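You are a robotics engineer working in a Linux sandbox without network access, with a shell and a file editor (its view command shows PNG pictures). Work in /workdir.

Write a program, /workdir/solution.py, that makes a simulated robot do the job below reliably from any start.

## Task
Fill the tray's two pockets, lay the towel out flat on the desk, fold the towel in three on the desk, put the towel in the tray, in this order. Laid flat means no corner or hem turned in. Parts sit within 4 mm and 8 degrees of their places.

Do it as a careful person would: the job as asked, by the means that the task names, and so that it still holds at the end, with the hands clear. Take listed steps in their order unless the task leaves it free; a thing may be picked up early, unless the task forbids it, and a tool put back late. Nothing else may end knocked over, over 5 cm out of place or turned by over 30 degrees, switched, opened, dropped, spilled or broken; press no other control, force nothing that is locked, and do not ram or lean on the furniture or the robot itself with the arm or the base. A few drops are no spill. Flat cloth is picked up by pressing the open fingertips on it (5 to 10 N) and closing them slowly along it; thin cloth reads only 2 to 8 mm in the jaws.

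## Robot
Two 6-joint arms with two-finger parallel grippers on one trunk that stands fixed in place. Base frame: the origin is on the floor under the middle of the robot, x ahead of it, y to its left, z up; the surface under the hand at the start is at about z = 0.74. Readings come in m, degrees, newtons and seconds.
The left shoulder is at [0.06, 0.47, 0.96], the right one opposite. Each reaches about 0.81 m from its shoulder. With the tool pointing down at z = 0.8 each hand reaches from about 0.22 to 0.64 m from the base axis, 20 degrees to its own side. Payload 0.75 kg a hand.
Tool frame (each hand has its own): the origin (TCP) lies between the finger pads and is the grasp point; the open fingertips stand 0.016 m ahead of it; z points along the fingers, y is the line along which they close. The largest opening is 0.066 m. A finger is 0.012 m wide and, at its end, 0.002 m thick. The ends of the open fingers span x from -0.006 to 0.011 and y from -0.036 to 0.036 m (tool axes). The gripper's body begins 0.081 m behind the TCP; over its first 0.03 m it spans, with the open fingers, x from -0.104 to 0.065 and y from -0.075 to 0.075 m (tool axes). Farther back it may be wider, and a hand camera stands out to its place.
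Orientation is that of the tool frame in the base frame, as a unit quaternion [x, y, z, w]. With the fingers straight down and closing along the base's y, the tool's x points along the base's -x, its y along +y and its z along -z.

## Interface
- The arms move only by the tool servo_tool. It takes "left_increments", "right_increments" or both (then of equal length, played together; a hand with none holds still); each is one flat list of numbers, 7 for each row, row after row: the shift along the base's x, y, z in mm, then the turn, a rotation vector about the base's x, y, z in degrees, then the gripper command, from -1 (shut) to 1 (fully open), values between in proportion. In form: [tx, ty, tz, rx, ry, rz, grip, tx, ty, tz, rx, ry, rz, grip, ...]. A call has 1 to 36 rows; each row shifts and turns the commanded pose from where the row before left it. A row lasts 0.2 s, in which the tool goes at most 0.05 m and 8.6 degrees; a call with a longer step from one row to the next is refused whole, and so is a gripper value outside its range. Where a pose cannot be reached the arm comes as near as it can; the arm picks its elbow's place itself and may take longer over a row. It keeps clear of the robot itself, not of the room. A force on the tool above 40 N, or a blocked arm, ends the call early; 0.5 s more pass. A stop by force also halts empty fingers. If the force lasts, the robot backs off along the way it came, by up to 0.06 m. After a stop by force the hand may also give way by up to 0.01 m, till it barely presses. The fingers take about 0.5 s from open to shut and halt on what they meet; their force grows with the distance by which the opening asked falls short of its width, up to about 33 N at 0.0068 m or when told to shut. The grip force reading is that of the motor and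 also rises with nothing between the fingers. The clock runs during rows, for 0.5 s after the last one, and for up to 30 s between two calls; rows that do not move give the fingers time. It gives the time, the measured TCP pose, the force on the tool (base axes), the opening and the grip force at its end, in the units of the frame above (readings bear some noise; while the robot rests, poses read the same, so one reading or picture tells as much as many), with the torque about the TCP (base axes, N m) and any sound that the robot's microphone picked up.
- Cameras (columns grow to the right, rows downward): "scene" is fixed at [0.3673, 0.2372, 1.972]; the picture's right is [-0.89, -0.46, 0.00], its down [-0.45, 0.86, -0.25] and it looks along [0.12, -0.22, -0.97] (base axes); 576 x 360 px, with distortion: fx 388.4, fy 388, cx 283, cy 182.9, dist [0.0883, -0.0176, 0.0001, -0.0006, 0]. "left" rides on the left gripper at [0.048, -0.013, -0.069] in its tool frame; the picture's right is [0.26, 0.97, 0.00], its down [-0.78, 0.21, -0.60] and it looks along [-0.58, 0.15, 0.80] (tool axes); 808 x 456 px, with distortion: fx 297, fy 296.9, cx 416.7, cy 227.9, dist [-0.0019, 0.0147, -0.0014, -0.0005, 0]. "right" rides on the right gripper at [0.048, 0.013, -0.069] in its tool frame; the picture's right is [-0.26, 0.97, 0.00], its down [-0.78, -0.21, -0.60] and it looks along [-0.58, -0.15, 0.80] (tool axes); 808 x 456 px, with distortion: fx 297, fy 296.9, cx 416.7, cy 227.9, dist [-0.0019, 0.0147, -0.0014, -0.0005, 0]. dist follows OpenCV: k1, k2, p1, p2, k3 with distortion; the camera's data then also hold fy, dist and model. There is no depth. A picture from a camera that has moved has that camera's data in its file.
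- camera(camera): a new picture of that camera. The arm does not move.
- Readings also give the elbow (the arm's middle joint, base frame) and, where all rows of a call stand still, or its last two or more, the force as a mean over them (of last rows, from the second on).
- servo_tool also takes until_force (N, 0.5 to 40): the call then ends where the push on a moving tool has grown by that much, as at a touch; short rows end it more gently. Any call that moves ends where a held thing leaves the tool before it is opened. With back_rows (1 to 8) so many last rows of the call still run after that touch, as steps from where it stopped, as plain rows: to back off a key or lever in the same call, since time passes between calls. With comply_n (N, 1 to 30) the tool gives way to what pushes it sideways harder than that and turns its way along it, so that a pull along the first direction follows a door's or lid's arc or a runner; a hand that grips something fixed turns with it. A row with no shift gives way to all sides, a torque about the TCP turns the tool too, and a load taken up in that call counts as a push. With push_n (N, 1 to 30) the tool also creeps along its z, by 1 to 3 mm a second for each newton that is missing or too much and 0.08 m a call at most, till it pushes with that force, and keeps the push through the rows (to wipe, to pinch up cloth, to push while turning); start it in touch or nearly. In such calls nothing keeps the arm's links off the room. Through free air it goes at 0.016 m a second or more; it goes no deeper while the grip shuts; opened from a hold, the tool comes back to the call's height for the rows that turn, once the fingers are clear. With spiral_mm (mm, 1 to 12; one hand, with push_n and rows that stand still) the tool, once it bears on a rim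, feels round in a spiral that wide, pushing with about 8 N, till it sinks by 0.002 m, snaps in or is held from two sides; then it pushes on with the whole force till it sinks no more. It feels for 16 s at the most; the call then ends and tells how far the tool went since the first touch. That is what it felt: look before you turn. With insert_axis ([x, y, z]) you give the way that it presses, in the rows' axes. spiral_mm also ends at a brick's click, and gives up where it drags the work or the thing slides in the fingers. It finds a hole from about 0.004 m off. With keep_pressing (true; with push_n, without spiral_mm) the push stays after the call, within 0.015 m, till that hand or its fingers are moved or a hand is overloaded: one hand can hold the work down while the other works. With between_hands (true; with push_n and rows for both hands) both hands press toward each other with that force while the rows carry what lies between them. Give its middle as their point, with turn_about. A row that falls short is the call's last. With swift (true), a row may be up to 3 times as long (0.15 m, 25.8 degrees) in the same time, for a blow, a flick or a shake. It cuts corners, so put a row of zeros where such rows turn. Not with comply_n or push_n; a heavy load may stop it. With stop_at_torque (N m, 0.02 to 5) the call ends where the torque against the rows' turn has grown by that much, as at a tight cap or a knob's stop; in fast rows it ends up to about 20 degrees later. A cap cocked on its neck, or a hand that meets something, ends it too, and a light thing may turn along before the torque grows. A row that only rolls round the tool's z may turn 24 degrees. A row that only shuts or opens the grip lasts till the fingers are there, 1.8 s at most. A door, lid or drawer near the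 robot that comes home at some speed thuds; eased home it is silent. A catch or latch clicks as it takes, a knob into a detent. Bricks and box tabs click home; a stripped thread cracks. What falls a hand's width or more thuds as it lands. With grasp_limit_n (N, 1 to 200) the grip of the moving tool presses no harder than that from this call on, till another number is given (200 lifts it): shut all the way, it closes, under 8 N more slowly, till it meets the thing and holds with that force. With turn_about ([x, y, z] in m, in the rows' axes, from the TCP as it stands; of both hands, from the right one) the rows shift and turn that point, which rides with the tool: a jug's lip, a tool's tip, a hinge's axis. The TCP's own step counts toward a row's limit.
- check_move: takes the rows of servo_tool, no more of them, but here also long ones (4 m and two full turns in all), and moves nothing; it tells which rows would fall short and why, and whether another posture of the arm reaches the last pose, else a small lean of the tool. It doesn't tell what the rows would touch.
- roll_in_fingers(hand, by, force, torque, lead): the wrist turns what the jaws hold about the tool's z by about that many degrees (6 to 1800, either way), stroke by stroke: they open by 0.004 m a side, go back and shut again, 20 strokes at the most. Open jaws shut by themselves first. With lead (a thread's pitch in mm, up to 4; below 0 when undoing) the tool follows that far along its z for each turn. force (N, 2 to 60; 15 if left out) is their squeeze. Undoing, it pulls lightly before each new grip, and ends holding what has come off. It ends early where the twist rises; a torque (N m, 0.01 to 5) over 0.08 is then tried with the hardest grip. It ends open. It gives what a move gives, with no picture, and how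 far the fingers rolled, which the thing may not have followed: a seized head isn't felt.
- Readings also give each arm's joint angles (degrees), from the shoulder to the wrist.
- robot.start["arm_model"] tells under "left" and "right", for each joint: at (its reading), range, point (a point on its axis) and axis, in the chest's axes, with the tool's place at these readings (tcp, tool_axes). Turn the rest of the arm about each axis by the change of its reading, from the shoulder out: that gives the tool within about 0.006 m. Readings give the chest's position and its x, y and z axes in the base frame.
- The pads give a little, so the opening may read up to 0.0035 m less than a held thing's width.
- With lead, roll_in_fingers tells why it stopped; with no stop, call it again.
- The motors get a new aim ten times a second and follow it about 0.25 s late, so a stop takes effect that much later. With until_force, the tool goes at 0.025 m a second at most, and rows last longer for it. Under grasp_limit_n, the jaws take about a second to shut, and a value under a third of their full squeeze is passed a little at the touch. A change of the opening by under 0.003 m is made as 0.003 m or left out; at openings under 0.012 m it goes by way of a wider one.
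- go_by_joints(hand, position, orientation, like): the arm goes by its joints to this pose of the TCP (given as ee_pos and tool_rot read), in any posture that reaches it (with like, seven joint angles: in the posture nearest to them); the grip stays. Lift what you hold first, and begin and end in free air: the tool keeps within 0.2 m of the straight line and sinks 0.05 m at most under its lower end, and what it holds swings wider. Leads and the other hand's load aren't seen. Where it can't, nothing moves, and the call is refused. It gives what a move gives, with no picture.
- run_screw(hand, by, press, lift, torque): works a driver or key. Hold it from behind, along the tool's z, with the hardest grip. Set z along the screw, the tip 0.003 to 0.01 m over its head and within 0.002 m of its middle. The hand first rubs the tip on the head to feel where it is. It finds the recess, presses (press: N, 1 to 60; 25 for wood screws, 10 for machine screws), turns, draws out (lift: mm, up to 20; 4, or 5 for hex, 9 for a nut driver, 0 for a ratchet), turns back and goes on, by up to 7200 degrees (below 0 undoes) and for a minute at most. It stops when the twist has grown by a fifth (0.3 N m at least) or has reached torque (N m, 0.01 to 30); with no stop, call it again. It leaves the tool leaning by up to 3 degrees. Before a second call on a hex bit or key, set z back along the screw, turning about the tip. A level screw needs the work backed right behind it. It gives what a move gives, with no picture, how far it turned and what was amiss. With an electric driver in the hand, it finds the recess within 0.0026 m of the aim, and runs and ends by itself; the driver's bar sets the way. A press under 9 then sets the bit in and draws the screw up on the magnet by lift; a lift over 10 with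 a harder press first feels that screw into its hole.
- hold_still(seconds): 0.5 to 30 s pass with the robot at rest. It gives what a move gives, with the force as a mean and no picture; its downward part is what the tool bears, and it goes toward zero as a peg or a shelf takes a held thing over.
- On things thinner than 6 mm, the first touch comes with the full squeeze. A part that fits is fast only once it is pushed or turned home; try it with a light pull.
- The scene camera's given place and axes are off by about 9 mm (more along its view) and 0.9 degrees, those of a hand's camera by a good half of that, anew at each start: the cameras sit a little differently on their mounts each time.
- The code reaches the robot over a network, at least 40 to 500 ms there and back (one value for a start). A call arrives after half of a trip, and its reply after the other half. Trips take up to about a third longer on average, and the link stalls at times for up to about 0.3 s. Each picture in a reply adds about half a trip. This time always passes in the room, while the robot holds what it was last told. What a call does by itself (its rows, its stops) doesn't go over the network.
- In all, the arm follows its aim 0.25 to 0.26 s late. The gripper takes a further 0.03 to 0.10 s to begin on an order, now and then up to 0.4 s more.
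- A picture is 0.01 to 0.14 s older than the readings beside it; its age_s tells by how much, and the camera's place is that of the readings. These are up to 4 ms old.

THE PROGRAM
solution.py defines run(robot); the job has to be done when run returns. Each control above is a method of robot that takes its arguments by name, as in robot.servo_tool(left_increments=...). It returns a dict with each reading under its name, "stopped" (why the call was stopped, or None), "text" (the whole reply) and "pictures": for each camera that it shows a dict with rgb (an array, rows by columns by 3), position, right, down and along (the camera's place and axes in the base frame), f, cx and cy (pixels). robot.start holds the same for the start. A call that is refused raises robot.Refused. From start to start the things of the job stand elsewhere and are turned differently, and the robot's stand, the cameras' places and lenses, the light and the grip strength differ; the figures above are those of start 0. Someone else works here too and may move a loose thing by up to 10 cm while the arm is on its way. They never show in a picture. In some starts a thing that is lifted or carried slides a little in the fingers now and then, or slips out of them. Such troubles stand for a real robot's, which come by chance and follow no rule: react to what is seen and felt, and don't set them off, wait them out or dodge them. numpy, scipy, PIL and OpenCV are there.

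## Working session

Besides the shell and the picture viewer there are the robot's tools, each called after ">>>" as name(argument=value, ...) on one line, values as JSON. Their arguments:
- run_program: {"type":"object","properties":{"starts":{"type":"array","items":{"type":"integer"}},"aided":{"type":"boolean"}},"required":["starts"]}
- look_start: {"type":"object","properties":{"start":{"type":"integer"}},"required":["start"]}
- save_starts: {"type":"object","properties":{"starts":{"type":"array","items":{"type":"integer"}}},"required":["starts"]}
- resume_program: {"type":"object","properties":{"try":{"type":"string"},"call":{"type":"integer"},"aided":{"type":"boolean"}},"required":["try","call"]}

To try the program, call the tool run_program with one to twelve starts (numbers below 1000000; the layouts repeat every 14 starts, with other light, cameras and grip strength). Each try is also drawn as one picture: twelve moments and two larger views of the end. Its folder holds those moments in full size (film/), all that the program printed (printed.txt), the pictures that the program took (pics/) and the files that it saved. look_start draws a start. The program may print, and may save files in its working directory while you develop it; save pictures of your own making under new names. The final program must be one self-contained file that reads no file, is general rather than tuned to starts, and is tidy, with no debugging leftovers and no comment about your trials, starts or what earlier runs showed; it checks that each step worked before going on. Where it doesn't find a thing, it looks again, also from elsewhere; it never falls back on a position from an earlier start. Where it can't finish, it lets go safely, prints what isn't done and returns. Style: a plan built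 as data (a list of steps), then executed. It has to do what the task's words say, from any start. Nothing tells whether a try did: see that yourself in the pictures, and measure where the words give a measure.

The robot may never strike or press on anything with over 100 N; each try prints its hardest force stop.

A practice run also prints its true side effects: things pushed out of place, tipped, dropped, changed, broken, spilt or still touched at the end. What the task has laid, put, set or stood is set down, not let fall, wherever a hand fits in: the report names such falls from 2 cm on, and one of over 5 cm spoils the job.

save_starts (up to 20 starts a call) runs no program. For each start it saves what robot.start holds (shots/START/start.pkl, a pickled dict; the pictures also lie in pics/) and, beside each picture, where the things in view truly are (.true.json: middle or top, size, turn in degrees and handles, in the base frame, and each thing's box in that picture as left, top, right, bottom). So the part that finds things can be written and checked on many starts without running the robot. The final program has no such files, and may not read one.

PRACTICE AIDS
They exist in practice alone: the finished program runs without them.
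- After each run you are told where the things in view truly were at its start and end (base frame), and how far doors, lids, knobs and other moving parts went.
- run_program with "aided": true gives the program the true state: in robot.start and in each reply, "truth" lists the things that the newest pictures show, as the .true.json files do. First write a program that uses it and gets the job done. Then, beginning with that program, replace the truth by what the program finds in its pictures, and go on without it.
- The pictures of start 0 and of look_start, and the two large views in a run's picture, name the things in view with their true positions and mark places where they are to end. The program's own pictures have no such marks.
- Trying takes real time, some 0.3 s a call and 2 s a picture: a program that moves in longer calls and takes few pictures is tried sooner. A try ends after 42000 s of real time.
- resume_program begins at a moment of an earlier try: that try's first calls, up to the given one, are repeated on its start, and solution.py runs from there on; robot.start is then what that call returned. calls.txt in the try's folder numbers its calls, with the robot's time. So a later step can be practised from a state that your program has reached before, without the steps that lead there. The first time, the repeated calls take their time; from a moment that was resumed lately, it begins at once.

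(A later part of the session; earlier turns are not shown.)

```bash
cd /workdir && cat dev/src/e_parts.py dev/src/c_towel_sight.py
```

```text
# ---------------------------------------------------------------- the parts

GRIP_MIDDLE = vec(0.0035, 0, 0)
CARRY_GAP = 0.012
HANDOVER_SPOTS = np.array([(0.30, 0.0), (0.36, -0.01), (0.30, -0.06), (0.30, 0.04), (0.38, 0.04)])
TIPPING_SPOTS = np.array([(0.40, -0.09), (0.36, -0.06), (0.44, -0.11)])
TIP_FROM, TIP_TO = 42.0, -48.0
SETTING_YAW = {JAR: 55.0, SOAP: 90.0}


def lookouts(model):
    """Pairs of poses from which the hands' cameras see the whole desk and the tray between them."""
    x, y, _ = model.tray
    return [(leaning((0.30, 0.30, 1.05), -10, -15), leaning((0.28, -0.12, 1.0), 30, -5)),
            (leaning((0.38, 0.42, 0.95), -100), leaning((x - 0.1, y - 0.03, 0.93), 90)),
            (leaning((0.42, 0.15, 0.97), -100), leaning((x - 0.02, y + 0.07, 0.95), -80)),
            (leaning((0.33, 0.18, 0.95), 60), leaning((x - 0.18, y, 0.95), 0))]


def sight(rig, part, view):
    """Where a view shows a part, be it on the desk, in its pocket or elsewhere in the tray; or None."""
    sighting = Sighting(part, view, rig.model)
    placing = sighting.resting()
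    if placing is None or rig.model.over_tray(placing.point, 0.03):
        placing = sighting.in_tray() if view.name in HANDS and rig.model.over_tray(view.camera.place, 0.07) else None
    if placing is not None:
        rig.parts[part] = placing
    return placing


def notice_others(rig, part, view):
    """Notes where the other part stands on the desk, so that the hands keep off it."""
    for other in {JAR, SOAP} - {part}:
        if other not in rig.parts or not rig.model.over_tray(rig.parts[other].point):
            placing = Sighting(other, view, rig.model).resting()
            if placing is not None and not rig.model.over_tray(placing.point, 0.03):
                rig.parts[other] = placing


def find(rig, part):
    """Looks for a part from one pair of lookouts after another, beginning elsewhere each time."""
    rig.parts.pop(part, None)
    rig.searches[part] += 1
    for poses in np.roll(lookouts(rig.model), 1 - rig.searches[part], axis=0):
        rig.travel(dict(zip(HANDS, poses)), OPEN)
        views = [rig.look(name) for name in (*HANDS, 'scene')]
        rig.towel = Outline(rig.model, views)
        if any(sight(rig, part, view) for view in views[:2]):
            notice_others(rig, part, views[0])
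            return
    rig.park()
    if not sight(rig, part, rig.look('scene')):
        raise Trouble(f'the {part.name} is not to be seen')


def obstacles(rig, part):
    """Points of everything else that stands on the desk."""
    rim = rig.model.from_tray(TRAY_HALF * np.mgrid[-1:1:21j, -1:1:11j].reshape(2, -1).T)
    others = [placing.corners(other)[::3, :2] for other, placing in rig.parts.items() if other is not part]
    return np.concatenate([rim, rig.towel.rim[::5], *others])


def gaps(points, others):
    return norm(np.asarray(points)[..., None, :2] - others).min(-1)


def lengthwise(part, placing):
    """The heading of the longest of a part's level axes; from a jar that lies, it points from the lid to the foot."""
    level = np.argsort(np.abs(placing.axes[2]))[:2]
    return heading(-placing.axes[:, level[np.argmax(part.half[level])]])


def grasp_pose(rig, hand, part, placing, lean=None):
    """The pose in which a hand best takes a part, leaning as asked or else as little as it can; or None."""
    bearing, upright = bearing_of(hand, placing.point), placing.tilt < 45
    top = placing.corners(part)[:, 2].max()
    depth = (0.016 if part.is_round else 0.008) if upright else min(0.026, top - DESK_Z - 0.021)
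    point = vec(*placing.point[:2], top - depth)
    if upright:
        point[:2] += (point[2] - placing.point[2]) * placing.axes[:2, 2] / placing.axes[2, 2]
    if rig.model.over_tray(point):
        bearing = rig.model.tray[2] + 80
    if part.is_round and placing.tilt < 8:
        yaws = bearing + np.arange(-75, 76, 15)
    else:
        yaws = lengthwise(part, placing) + vec(0, 180)
    near, choices = obstacles(rig, part), []
    for yaw in bearing + wrap(yaws - bearing):
        fingers = point[:2] + np.outer((-0.04, 0.04), across(toward(yaw)))
        cost = abs(yaw - bearing) + 5000 * max(0.02 - gaps(fingers, near).min(), 0)
        choices += [(cost + 30 * abs(angle) + 200 * abs(roll), yaw, angle, roll) for roll in (0, -8, 8, -16, 16)
                    for angle in (range(-20, 36, 5) if lean is None else (lean,))]
    for _, yaw, angle, roll in sorted(choices):
        pose = leaning(point, yaw, angle, roll)
        pose[:3] -= axes_of(pose) @ GRIP_MIDDLE
        if all(rig.arms[hand].reaches(moved(pose, z=z), opening(part, placing)) for z in (0, 0.06)):
            return pose
    return None


def opening(part, placing):
    return 0.05 if part is SOAP and abs(placing.axes[2, 1]) < 0.7 else OPEN


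def lean_of(pose):
    return np.inf if pose is None else norm(pose[4:])


def hover(rig, hand, part, lean):
    """Brings the open hand over a part, following it if it has been moved; returns the pose to take it in."""
    arm = rig.arms[hand]
    for _ in range(5):
        placing = rig.parts[part]
        pose = grasp_pose(rig, hand, part, placing, lean)
        if pose is None:
            del rig.parts[part]
            raise Trouble(f'the {part.name} is out of the {hand} hand\'s reach')
        above = moved(pose, z=placing.corners(part)[:, 2].max() + 0.036 - pose[2])
        if norm(arm.pose[:3] - above[:3]) < 0.008 and norm(arm.pose[3:] - above[3:]) < 20:
            return pose, above
        rig.travel({hand: above}, OPEN)
        for aside in (0, 0.05, -0.05):
            if aside:
                back = vec(*(aside * across(toward(pose[3])) - 0.03 * toward(pose[3])), 0.08)
                rig.go({hand: arm.reaching(leaning(above[:3] + back, pose[3]))})
            view = rig.look(hand)
            if sight(rig, part, view):
                notice_others(rig, part, view)
                break
        else:
            del rig.parts[part]
            raise Trouble(f'the {part.name} is no longer where it was')
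    raise Trouble(f'the {part.name} does not stay in one place')


def in_tool(arm, placing):
    point, axes = arm.tool
    return Placing(axes.T @ (placing.point - point), axes.T @ placing.axes)


def in_room(tool, grip):
    return Placing(tool[0] + tool[1] @ grip.point, tool[1] @ grip.axes)


def pick(rig, hand, part, lean=None):
    """Takes a part and lifts it a little; returns how it sits in the tool's frame."""
    arm = rig.arms[hand]
    pose, above = hover(rig, hand, part, lean)
    rig.go({hand: [Leg(above, opening(part, rig.parts[part])), Leg(pose, rows=3)]}, step=0.015)
    rig.settle(hand, pose, 0.0015)
    grip = in_tool(arm, rig.parts.pop(part))
    thickness = 2 * part.half[np.argmax(np.abs(grip.axes[1]))]
    if norm(arm.tool[0] - pose[:3]) > 0.005:
        raise Trouble(f'the fingers do not get down beside the {part.name}')
    rig.go({hand: [Leg(jaw=thickness + 0.004), Leg(jaw=thickness - 0.004), Leg(jaw=0.0), Leg()]}, touching=True)
    if abs(arm.width - thickness + 0.001) > 0.005:
        raise Trouble(f'the fingers did not close on the {part.name}')
    rig.go({hand: Leg(moved(pose, z=CARRY_GAP), rows=3)})
    grip.point[1] = 0
    if not part.is_round:
        across_jaws = grip.axes[:, np.argmax(np.abs(grip.axes[1]))]
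        grip.axes = turning(across_jaws * np.sign(across_jaws[1]), vec(0, 1, 0)) @ grip.axes
    return grip


def turning(direction, goal):
    """The least rotation that takes one direction to another."""
    axis = np.cross(direction, goal)
    return turn(*(unit(axis) * np.degrees(np.arctan2(norm(axis), direction @ goal))))


def carry(rig, hand, part, goal):
    """Takes the held part to a pose close above the desk, round what is in the way or else over it."""
    start, near = rig.arms[hand].pose, obstacles(rig, part)
    needed = min(0.052, *(gaps([start, goal], near) - 0.002))
    shares = np.linspace(0, 1, 12)[:, None]
    best = (np.inf, [moved(pose, z=max(0.09 + goal[2] - pose[2], 0)) for pose in (start, goal)])
    for offset in [np.zeros(2)] + [radius * toward(angle) for radius in (0.05, 0.1, 0.16) for angle in range(0, 360, 20)]:
        middle = moved((start + goal) / 2, *offset)
        legs = norm(np.diff([start[:2], middle[:2], goal[:2]], axis=0))
        way = np.r_[start + shares * (middle - start), middle + shares * (goal - middle)]
        if (legs.sum() < best[0] and gaps(way, near).min() >= max(needed, 0.025) and rig.arms[hand].reaches(middle, 0.04)
                and rig.model.on_desk(middle, 0.035) and middle[0] > PLATFORM_END + 0.06):
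            best = (legs.sum(), [middle])
    rig.go({hand: best[1] + [goal]}, step=0.022)


def let_go(rig, hand, gap):
    arm = rig.arms[hand]
    rig.go({hand: [Leg(jaw=arm.width + 0.001), Leg(jaw=min(arm.width + gap, OPEN))]}, touching=True)
    rig.go({hand: [Leg(moved(arm.pose, z=0.035), rows=4), moved(arm.pose, z=0.07)]}, step=0.02)


def set_down(rig, hand, part, grip, spot, yaw, lean):
    """Carries the held part to a spot of the desk and sets it down there."""
    pose = leaning((0, 0, 0), yaw, lean)
    own = in_room((pose[:3], axes_of(pose)), grip)
    pose[:3] = vec(*(spot - own.point[:2]), DESK_Z - own.corners(part)[:, 2].min())
    carry(rig, hand, part, moved(pose, z=CARRY_GAP))
    rig.go({hand: Leg(moved(pose, z=-0.002), rows=4)}, touching=True)
    rig.parts[part] = in_room(rig.arms[hand].tool, grip)
    let_go(rig, hand, OPEN)


def free_spot(rig, part, spots):
    room = np.minimum(gaps(spots, obstacles(rig, part)), 0.09) + rig.model.on_desk(spots, 0.04)
    return spots[np.argmax(room)]


def bring(rig, part):
    """Has a part stand upright where the right hand can take it straight from above."""
    for _ in range(7):
        if part not in rig.parts:
            find(rig, part)
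        placing = rig.parts[part]
        leans = {hand: lean_of(grasp_pose(rig, hand, part, placing)) for hand in HANDS}
        hand = 'right' if leans['right'] <= leans['left'] else 'left'
        if hand == 'right' and leans[hand] == 0 and placing.tilt < 45:
            return
        rig.park([other for other in HANDS if other != hand])
        if hand == 'right' and leans[hand] == 0:
            stand_up(rig, part)
            continue
        grip = pick(rig, hand, part)
        spot, pose = free_spot(rig, part, HANDOVER_SPOTS), rig.arms[hand].pose
        yaw = bearing_of('right', spot) - 180 * (hand == 'left') if not part.is_round else bearing_of(hand, spot)
        set_down(rig, hand, part, grip, spot, yaw, pose[4:] @ toward(pose[3]))
    raise Trouble(f'the {part.name} does not come to stand within the right hand\'s reach')


def stand_up(rig, part):
    """Turns a part that lies by a quarter about the jaws, having first laid it where there is room for that."""
    spot = free_spot(rig, part, TIPPING_SPOTS)
    yaw = bearing_of('right', spot) - 80
    placing = rig.parts[part]
    askew = wrap(lengthwise(part, placing) - yaw, 360 if part.is_round else 180)
    if norm(placing.point[:2] - spot) > 0.05 or abs(askew) > 20:
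        grip = pick(rig, 'right', part)
        own = lengthwise(part, in_room((np.zeros(3), STRAIGHT_DOWN), grip)) * part.is_round
        set_down(rig, 'right', part, grip, spot, yaw + 180 * (abs(own) > 90), 0)
    else:
        grip = pick(rig, 'right', part, TIP_FROM)
        pose = moved(rig.arms['right'].pose, z=0.025)
        rig.go({'right': [pose, leaning(pose[:3], pose[3], TIP_TO)]}, step=0.02)
        set_down(rig, 'right', part, grip, spot, pose[3], TIP_TO)


def over_pocket(rig, part, grip, foot_z, aside=(0.0, 0.0)):
    """The pose that holds the part upright and in line with its pocket, its foot at a given height."""
    yaw = rig.model.tray[2] + SETTING_YAW[part]
    axes = axes_of(leaning((0, 0, 0), yaw))
    up = axes @ grip.axes[:, 2]
    axes = turning(up * np.sign(up[2]), vec(0, 0, 1)) @ axes
    if not part.is_round:
        axes = turn(0, 0, wrap(yaw - heading(axes @ grip.axes[:, 0]), 180)) @ axes
    middle = vec(*rig.model.from_tray(part.pocket + aside), foot_z + part.half[2])
    return pose_of('right', middle - axes @ grip.point, axes)


def regard_grip(rig, part, grip):
    """Looks at the held part; returns how it now sits in the hand, and the view."""
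    arm, view = rig.arms['right'], rig.look('right')
    placing = Sighting(part, view, rig.model).held(in_room(view.tool, grip))
    return (in_tool(arm, placing) if placing.support > 0.25 else grip), view


def refit_tray(rig, view, *placings):
    """Lets a view tell anew where the tray is, as it slides at a touch."""
    index = rig.model.part['tray']
    rig.model.cov[index, index] += vec(0.002, 0.002, 0.5) ** 2
    return rig.model.fit_room(view, covered(rig, view, *placings))


def is_seated(rig, part, placing):
    if placing is None:
        return False
    miss = vec(*(rig.model.to_tray(placing.point) - part.pocket), placing.point[2] - TRAY_FLOOR_Z - part.half[2])
    return norm(miss[:2]) < 0.003 and miss[2] < 0.004 and placing.tilt < 6


def insert(rig, part):
    """Takes a part with the right hand and sets it into its pocket."""
    arm, model = rig.arms['right'], rig.model
    rig.park(['left'])
    grip = pick(rig, 'right', part)
    clear_z, beside = RIM_Z + 0.018, 0.058 * toward(SETTING_YAW[part] - 90)
    if model.over_tray(arm.pose):
        rig.go({'right': moved(arm.pose, z=max(clear_z - in_room(arm.tool, grip).corners(part)[:, 2].min(), 0))}, step=0.008)
        grip, _ = regard_grip(rig, part, grip)
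    else:
        entry = vec(beside[0], TRAY_HALF[1] + 0.056 - part.pocket[1])
        carry(rig, 'right', part, over_pocket(rig, part, grip, DESK_Z + CARRY_GAP, entry))
        grip, _ = regard_grip(rig, part, grip)
        rig.go({'right': over_pocket(rig, part, grip, clear_z, entry)}, step=0.015)
    rig.go({'right': over_pocket(rig, part, grip, clear_z, beside)}, step=0.02)
    grip, view = regard_grip(rig, part, grip)
    if not refit_tray(rig, view, (part, in_room(view.tool, grip))):
        set_down(rig, 'right', part, grip, free_spot(rig, part, HANDOVER_SPOTS[2:]), 70, 0)
        survey(rig)
        raise Trouble('the tray is not where it was')
    rig.go({'right': over_pocket(rig, part, grip, clear_z - 0.008)}, step=0.015)
    for nudge in ((0, 0), (0, 0), (0, 0.002), (0, -0.002), (0.002, 0), (-0.002, 0)):
        rig.go({'right': over_pocket(rig, part, grip, BLOCK_Z + 0.005)}, step=0.006)
        grip, _ = regard_grip(rig, part, grip)
        rig.settle('right', over_pocket(rig, part, grip, BLOCK_Z + 0.003, nudge))
        entered = over_pocket(rig, part, grip, POCKET_EDGE_Z - 0.007, nudge)
        rig.bear({'right': entered}, 0.003)
        if arm.tool[0][2] - entered[2] < 0.0035:
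            break
    rig.bear({'right': moved(arm.pose, z=TRAY_FLOOR_Z - POCKET_EDGE_Z + 0.005)}, 0.004)
    let_go(rig, 'right', 0.011)
    if not is_seated(rig, part, sight(rig, part, rig.look('right'))):
        raise Trouble(f'the {part.name} does not sit in its pocket')


# ---------------------------------------------------------------- seeing the towel

TOWEL_LENGTH, TOWEL_WIDTH, CLOTH = 0.415, 0.277, 0.006
MAP = Grid((0.13, -0.56), (0.9, 0.56), 0.002)
NEAR, FAR = -1, 1


@dataclass
class Corner:
    """A tip of the outline, the two sides that run from it, and how far it falls short of their crossing."""
    point: np.ndarray
    inward: np.ndarray
    sides: np.ndarray
    bluntness: float

    @property
    def angle(self):
        return abs(wrap(heading(self.sides[0]) - heading(self.sides[1])))

    @property
    def is_clean(self):
        return abs(self.angle - 90) < 11 and self.bluntness < 0.0105

    def side_toward(self, point):
        return self.sides[np.argmax(self.sides @ (point - self.point))]


class Outline:
    """The towel seen from above, from several views of which the nearest counts most."""

    def __init__(self, model, views, z=DESK_Z + CLOTH / 2):
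        self.views, self.z = views, z
        points, votes = MAP.points(z), 0.0
        for view in views:
            vote = np.round(sample(towel_evidence(view) * (1 - view.hidden), view.camera.project(points)))
            weight = (view.camera.place[2] - z) / norm(points - view.camera.place) ** 3
            votes = votes + weight * np.where(vote < 0, -3, vote)
        votes[~model.on_desk(MAP.xy, -0.005)] = -1
        seen = ndimage.binary_opening(votes > 0, np.ones((2, 2)))
        unseen, nearest = ndimage.distance_transform_edt(~seen & (votes >= 0), return_indices=True)
        patches = ndimage.label(seen[tuple(nearest)])[0]
        self.mask = ndimage.binary_fill_holes(patches == 1 + np.argmax(np.bincount(patches[seen], minlength=2)[1:]))
        self.area = self.mask.sum() * MAP.cell ** 2
        self.rim = np.zeros((0, 2))
        if np.sum(seen & self.mask) > 250:
            cells = max(cv2.findContours(self.mask.astype(np.uint8), cv2.RETR_EXTERNAL, cv2.CHAIN_APPROX_NONE)[0], key=len)
            loop = MAP.low + MAP.cell * ndimage.gaussian_filter1d(cells[:, 0, ::-1].astype(float), 1, axis=0, mode='wrap')
            length = np.r_[0, np.cumsum(norm(np.diff(loop, axis=0)))]
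            self.rim = np.transpose([np.interp(np.arange(0, length[-1], MAP.cell), length, values) for values in loop.T])
            self.centre = MAP.xy[self.mask].mean(0)
            self.guesswork = MAP.cell * MAP.value(unseen, self.rim).max()

    @property
    def found(self):
        return len(self.rim) > 0

    def corner(self, merit):
        """The corner at that point of the rim which has the highest merit."""
        rim = np.roll(self.rim, -np.argmax(merit), axis=0)
        runs = np.array([rim.take(sense * np.arange(12, 44), axis=0, mode='wrap') for sense in (1, -1)])
        sides = unit(runs[:, 16:].mean(1) - runs[:, :16].mean(1))
        normals = sides[:, ::-1] * vec(-1, 1)
        crossing = np.linalg.lstsq(normals, np.sum(normals * runs.mean(1), 1), rcond=None)[0]
        return Corner(rim[0], unit(runs[:, :12].mean((0, 1)) - rim[0]), sides, norm(rim - crossing).min())

    def tips(self, merit, apart):
        """The corners at all points of the rim that have the highest merit within some distance, the best first."""
        peaks = np.flatnonzero(merit == ndimage.maximum_filter1d(merit, 2 * round(apart / MAP.cell) + 1, mode='wrap'))
        return [self.corner(np.arange(len(merit)) == peak) for peak in peaks[np.argsort(-merit[peaks])]]

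    def box(self):
        """The four corners by end (NEAR or FAR) and hand."""
        ahead = toward(wrap(cv2.minAreaRect(self.rim.astype(np.float32))[2], 90))
        return {end: {hand: self.corner(self.rim @ (end * ahead + SIDE[hand] * across(ahead))) for hand in HANDS}
                for end in (NEAR, FAR)}

    def measures(self):
        """The lengths of both sides and of both ends, and how far the rim strays from the box's four lines."""
        box = self.box()
        loop = np.array([box[end][hand].point for end, hand in ((NEAR, 'left'), (FAR, 'left'), (FAR, 'right'), (NEAR, 'right'))])
        edges = np.roll(loop, -1, axis=0) - loop
        offsets = np.sum((self.rim[:, None] - loop) * unit(edges)[:, ::-1] * vec(-1, 1), -1)
        return norm(edges)[::2], norm(edges)[1::2], np.abs(offsets).min(1).max()

    def short_end(self):
        """The middle of the narrow end that lies more to the right and ahead, and the way inward from there."""
        middle, size, angle = cv2.minAreaRect(self.rim.astype(np.float32))
        along = toward(angle + 90 * (size[1] > size[0]))
        inward = along * np.sign(along @ toward(135))
        return middle - max(size) / 2 * inward, inward

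    def is_oblong(self, lengths, widths, strays):
        """Whether it is a straight-sided oblong with measures in the given ranges."""
        length, width, stray = self.measures()
        return stray < strays and all(low < value < high for values, (low, high) in ((length, lengths), (width, widths))
                                      for value in values)

    @property
    def is_flat(self):
        return (self.is_oblong(TOWEL_LENGTH + vec(-0.015, 0.013), TOWEL_WIDTH + vec(-0.0155, 0.012), 0.0115)
                and all(corner.is_clean for end in self.box().values() for corner in end.values()))

    def upper_flap(self, y):
        """Of two flaps that point at the robot on both sides of y, the side of that whose hem runs on over the other."""
        columns = np.abs(MAP.ys - y) < 0.09
        front = ndimage.gaussian_filter1d(MAP.xs[self.mask[:, columns].argmax(0)], 1.5)
        deepest = 8 + np.argmax(2 * front[8:-8] - front[:-16] - front[16:])
        notch, run = vec(front[deepest], MAP.ys[columns][deepest]), np.arange(0.008, 0.07, MAP.cell)[:, None]
        lightness = np.log(from_above(self.views[0], MAP, self.z)[0][..., 1] + 10)
        furrows = np.clip(ndimage.gaussian_laplace(lightness, 1.4), -0.015, 0.015)
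        furrows *= ndimage.binary_erosion(self.mask, iterations=3)

        def plainest_hem(side):
            return max(MAP.value(furrows, notch + vec(x, 0) + run * toward(-SIDE[side] * angle)).mean()
                       for angle in range(36, 81, 3) for x in np.linspace(-0.008, 0.008, 9))
        return max(HANDS, key=plainest_hem)
```

```bash
cd /workdir && cat dev/stages.py | head -60; python3 dev/stages.py 023 135 136 27999 70008 140003
```

```text
# stages.py run starts... : flat / half folded / folded (last pass), from the overview triples
import sys,glob,os,cv2,json,numpy as np
sys.path.insert(0,'/workdir/dev'); import mk; mk.build(); from S import *
run=sys.argv[1]; tiles=[]
G=Grid((0.2,-0.2),(0.76,0.2),0.002)
def top(f):
    p=json.load(open(f[:-4]+'.json')); p['rgb']=cv2.imread(f); return sample(p['rgb'],Camera.of(p).project(G.points(0.745)))[::-1,::-1].copy()
def teal(im):
    b,g,r=np.moveaxis(im.astype(float),-1,0); return ((g+b-1.7*r)/(r+g+b+40)>0.1)&(g>50)
for s in sys.argv[2:]:
    fs=sorted(glob.glob('/workdir/runs/%s_start%s/pics/*.png'%(run,s)),key=lambda f:int(os.path.basename(f).split('_')[0])); n=[f.split('_')[-1][:-4] for f in fs]
    T=[i for i in range(3,len(fs)-2) if n[i:i+3]==['left','right','scene'] and json.load(open(fs[i][:-4]+'.json'))['position'][2]>1.05]
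    lone=max(i for i in range(T[-2]) if n[i]=='scene')
    pick=[max(i for i in T if i+2<lone),T[-2],T[-1]]
    for k,i in enumerate(pick):
        a,b=top(fs[i]),top(fs[i+1]); im=a if teal(a).sum()>teal(b).sum() else b
        cv2.putText(im,'%s %s'%(s,('flat','1st fold','folded')[k]),(3,14),0,0.45,(0,0,200),1); tiles.append(im)
while len(tiles)%9: tiles.append(tiles[0]*0)
cv2.imwrite('/workdir/dev/v.png',np.vstack([np.hstack(tiles[i:i+9]) for i in range(0,len(tiles),9)]))
```

View /workdir/dev/v.png

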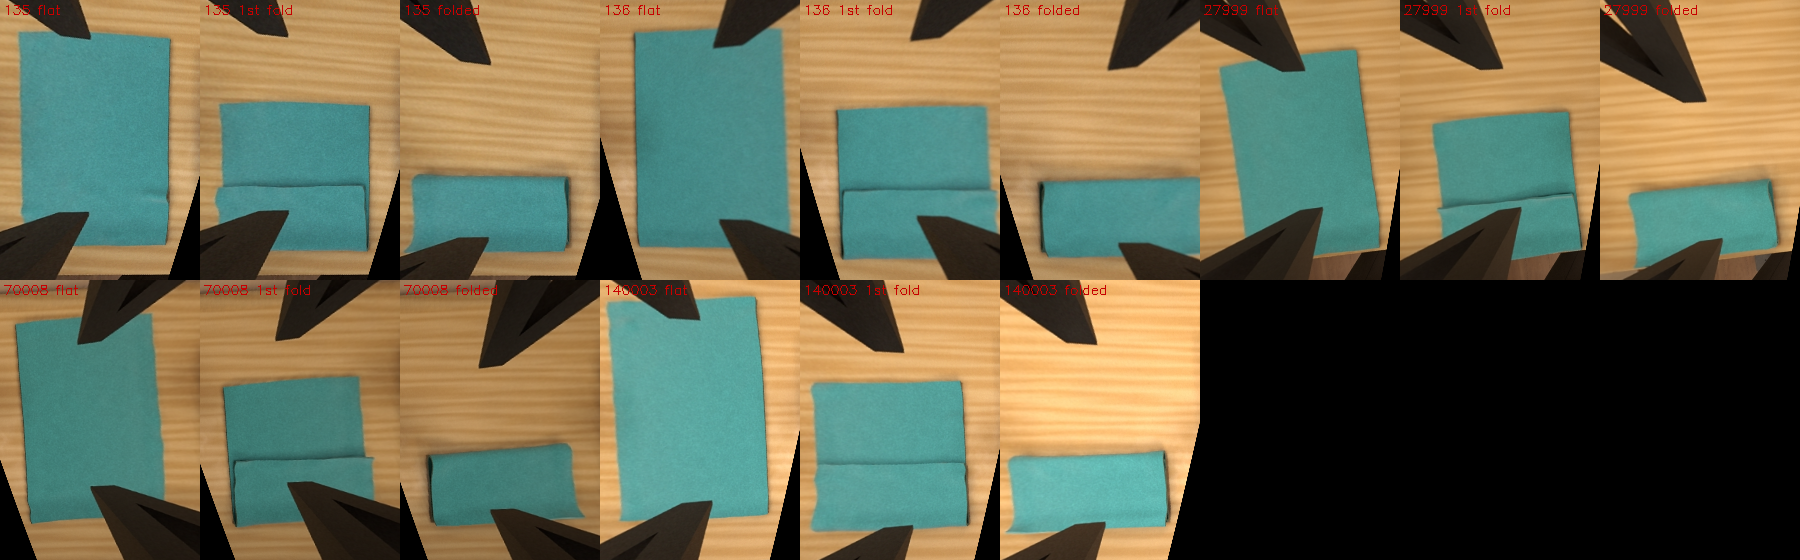

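```bash
cd /workdir && python3 dev/stages.py 023 280001 420005 700002 840012 980004 && cp dev/v.png dev/v1.png && cat > dev/trays.py <<'EOF'
# trays.py run starts... : second-last right picture of each
import sys,glob,os,cv2,numpy as np
run=sys.argv[1]; tiles=[]
for s in sys.argv[2:]:
    fs=sorted(glob.glob('/workdir/runs/%s_start%s/pics/*_right.png'%(run,s)),key=lambda f:int(os.path.basename(f).split('_')[0]))
    im=cv2.imread(fs[-2])[20:420,120:700].copy(); cv2.putText(im,s,(5,25),0,0.8,(0,0,255),2); tiles.append(cv2.resize(im,None,fx=.75,fy=.75))
while len(tiles)%4: tiles.append(tiles[0]*0)
cv2.imwrite('/workdir/dev/v.png',np.vstack([np.hstack(tiles[i:i+4]) for i in range(0,len(tiles),4)]))
EOF
python3 dev/trays.py 023 135 136 27999 70008 140003 280001 420005 700002 840012 980004
```

```text
(no output)
```

View /workdir/dev/v1.png

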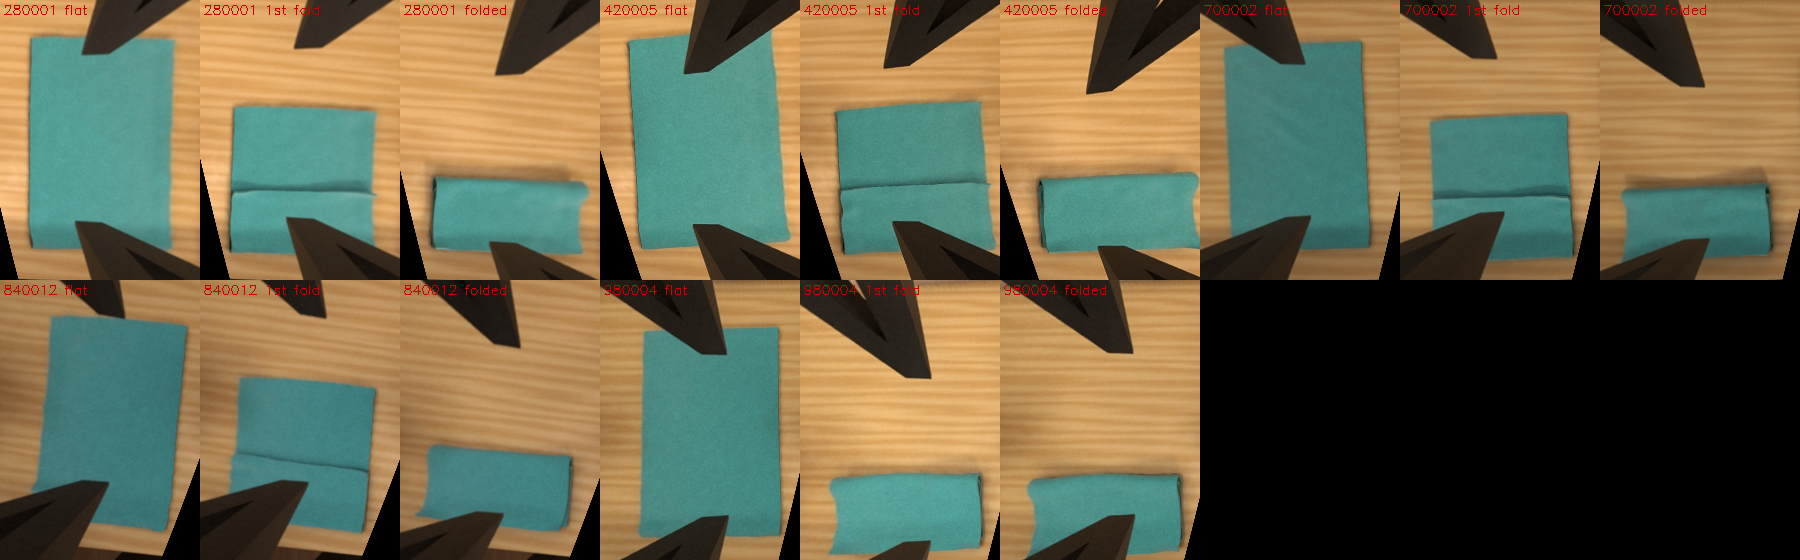

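View /workdir/dev/v.png

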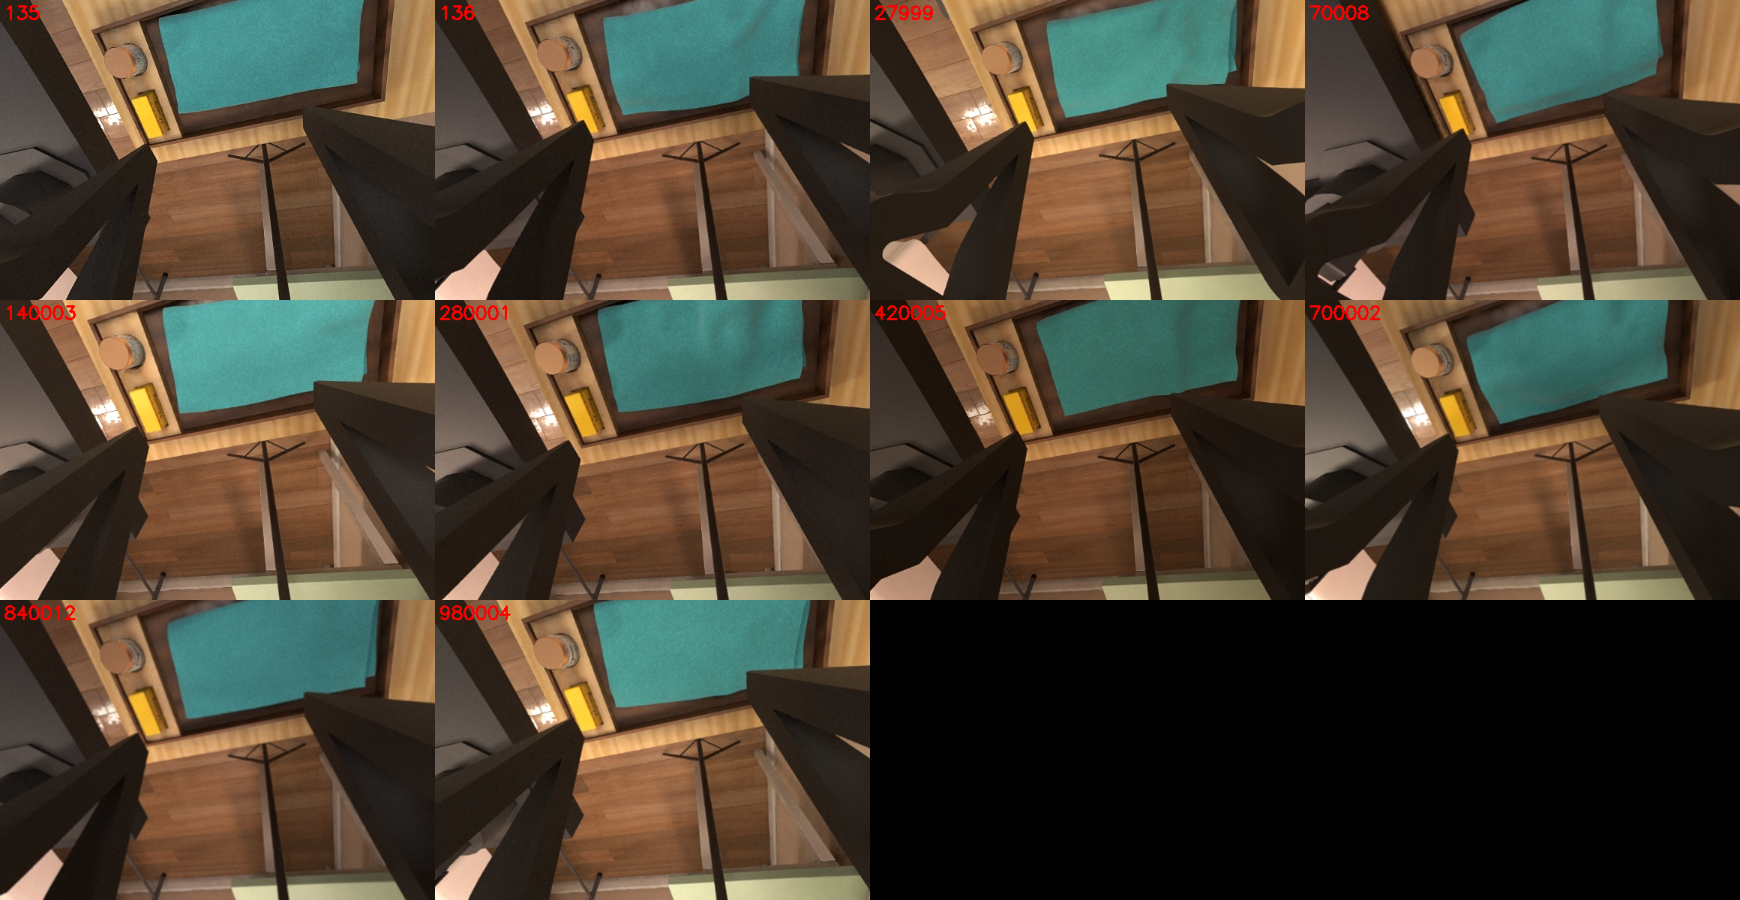

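```bash
cd /workdir && cat runs/023_start14000/printed.txt | cut -c1-200; ls runs/023_start14000 | head -20; sed -n 185,225p runs/023_start14000/calls.txt | cut -c1-220
```

```text
Could not take a corner of the towel: the towel hangs too short for that.
Could not lay the towel into the tray: the towel does not lie neatly within the tray.
Could not see that the towel is folded in three: the folds are askew.
Could not take a corner of the towel: the towel hangs too short for that.
Could not lay the towel flat: the towel does not lie flat.
Could not lay the towel flat: the towel does not lie flat.
Could not lay the towel flat: the fingers get no hold of the towel.
Could not lay the towel flat: the towel does not lie flat.
Could not lay the towel flat: the towel offers no hold where one is needed.
Not done: take a corner of the towel; take the opposite corner; take a neighbouring corner; spread the towel; lay the towel flat; fold the near third over; fold the far third over; see that the towel 
calls.txt
film
film.png
pics
printed.txt
solution.py
185 399.3 s servo_tool
186 399.8 s camera
187 400.3 s camera
188 401.0 s camera
189 404.1 s servo_tool
190 404.4 s camera
191 405.0 s camera
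192 407.9 s servo_tool
193 409.4 s servo_tool
194 410.7 s servo_tool
195 413.2 s servo_tool
196 415.9 s servo_tool
197 416.2 s camera
198 416.9 s camera
199 417.5 s camera
200 420.6 s servo_tool
201 420.9 s camera
202 421.5 s camera
203 424.4 s servo_tool
204 425.7 s servo_tool
205 427.9 s servo_tool
206 429.7 s servo_tool
207 432.4 s servo_tool
208 435.3 s servo_tool
209 435.7 s camera
210 436.3 s camera
211 436.9 s camera
212 439.9 s servo_tool
213 440.3 s camera
214 440.8 s camera
215 443.7 s servo_tool
216 445.9 s servo_tool
217 447.2 s servo_tool
218 449.6 s servo_tool
219 452.3 s servo_tool
220 452.7 s camera
221 453.4 s camera
222 454.0 s camera
223 456.9 s servo_tool
224 457.3 s camera
225 457.9 s camera
```

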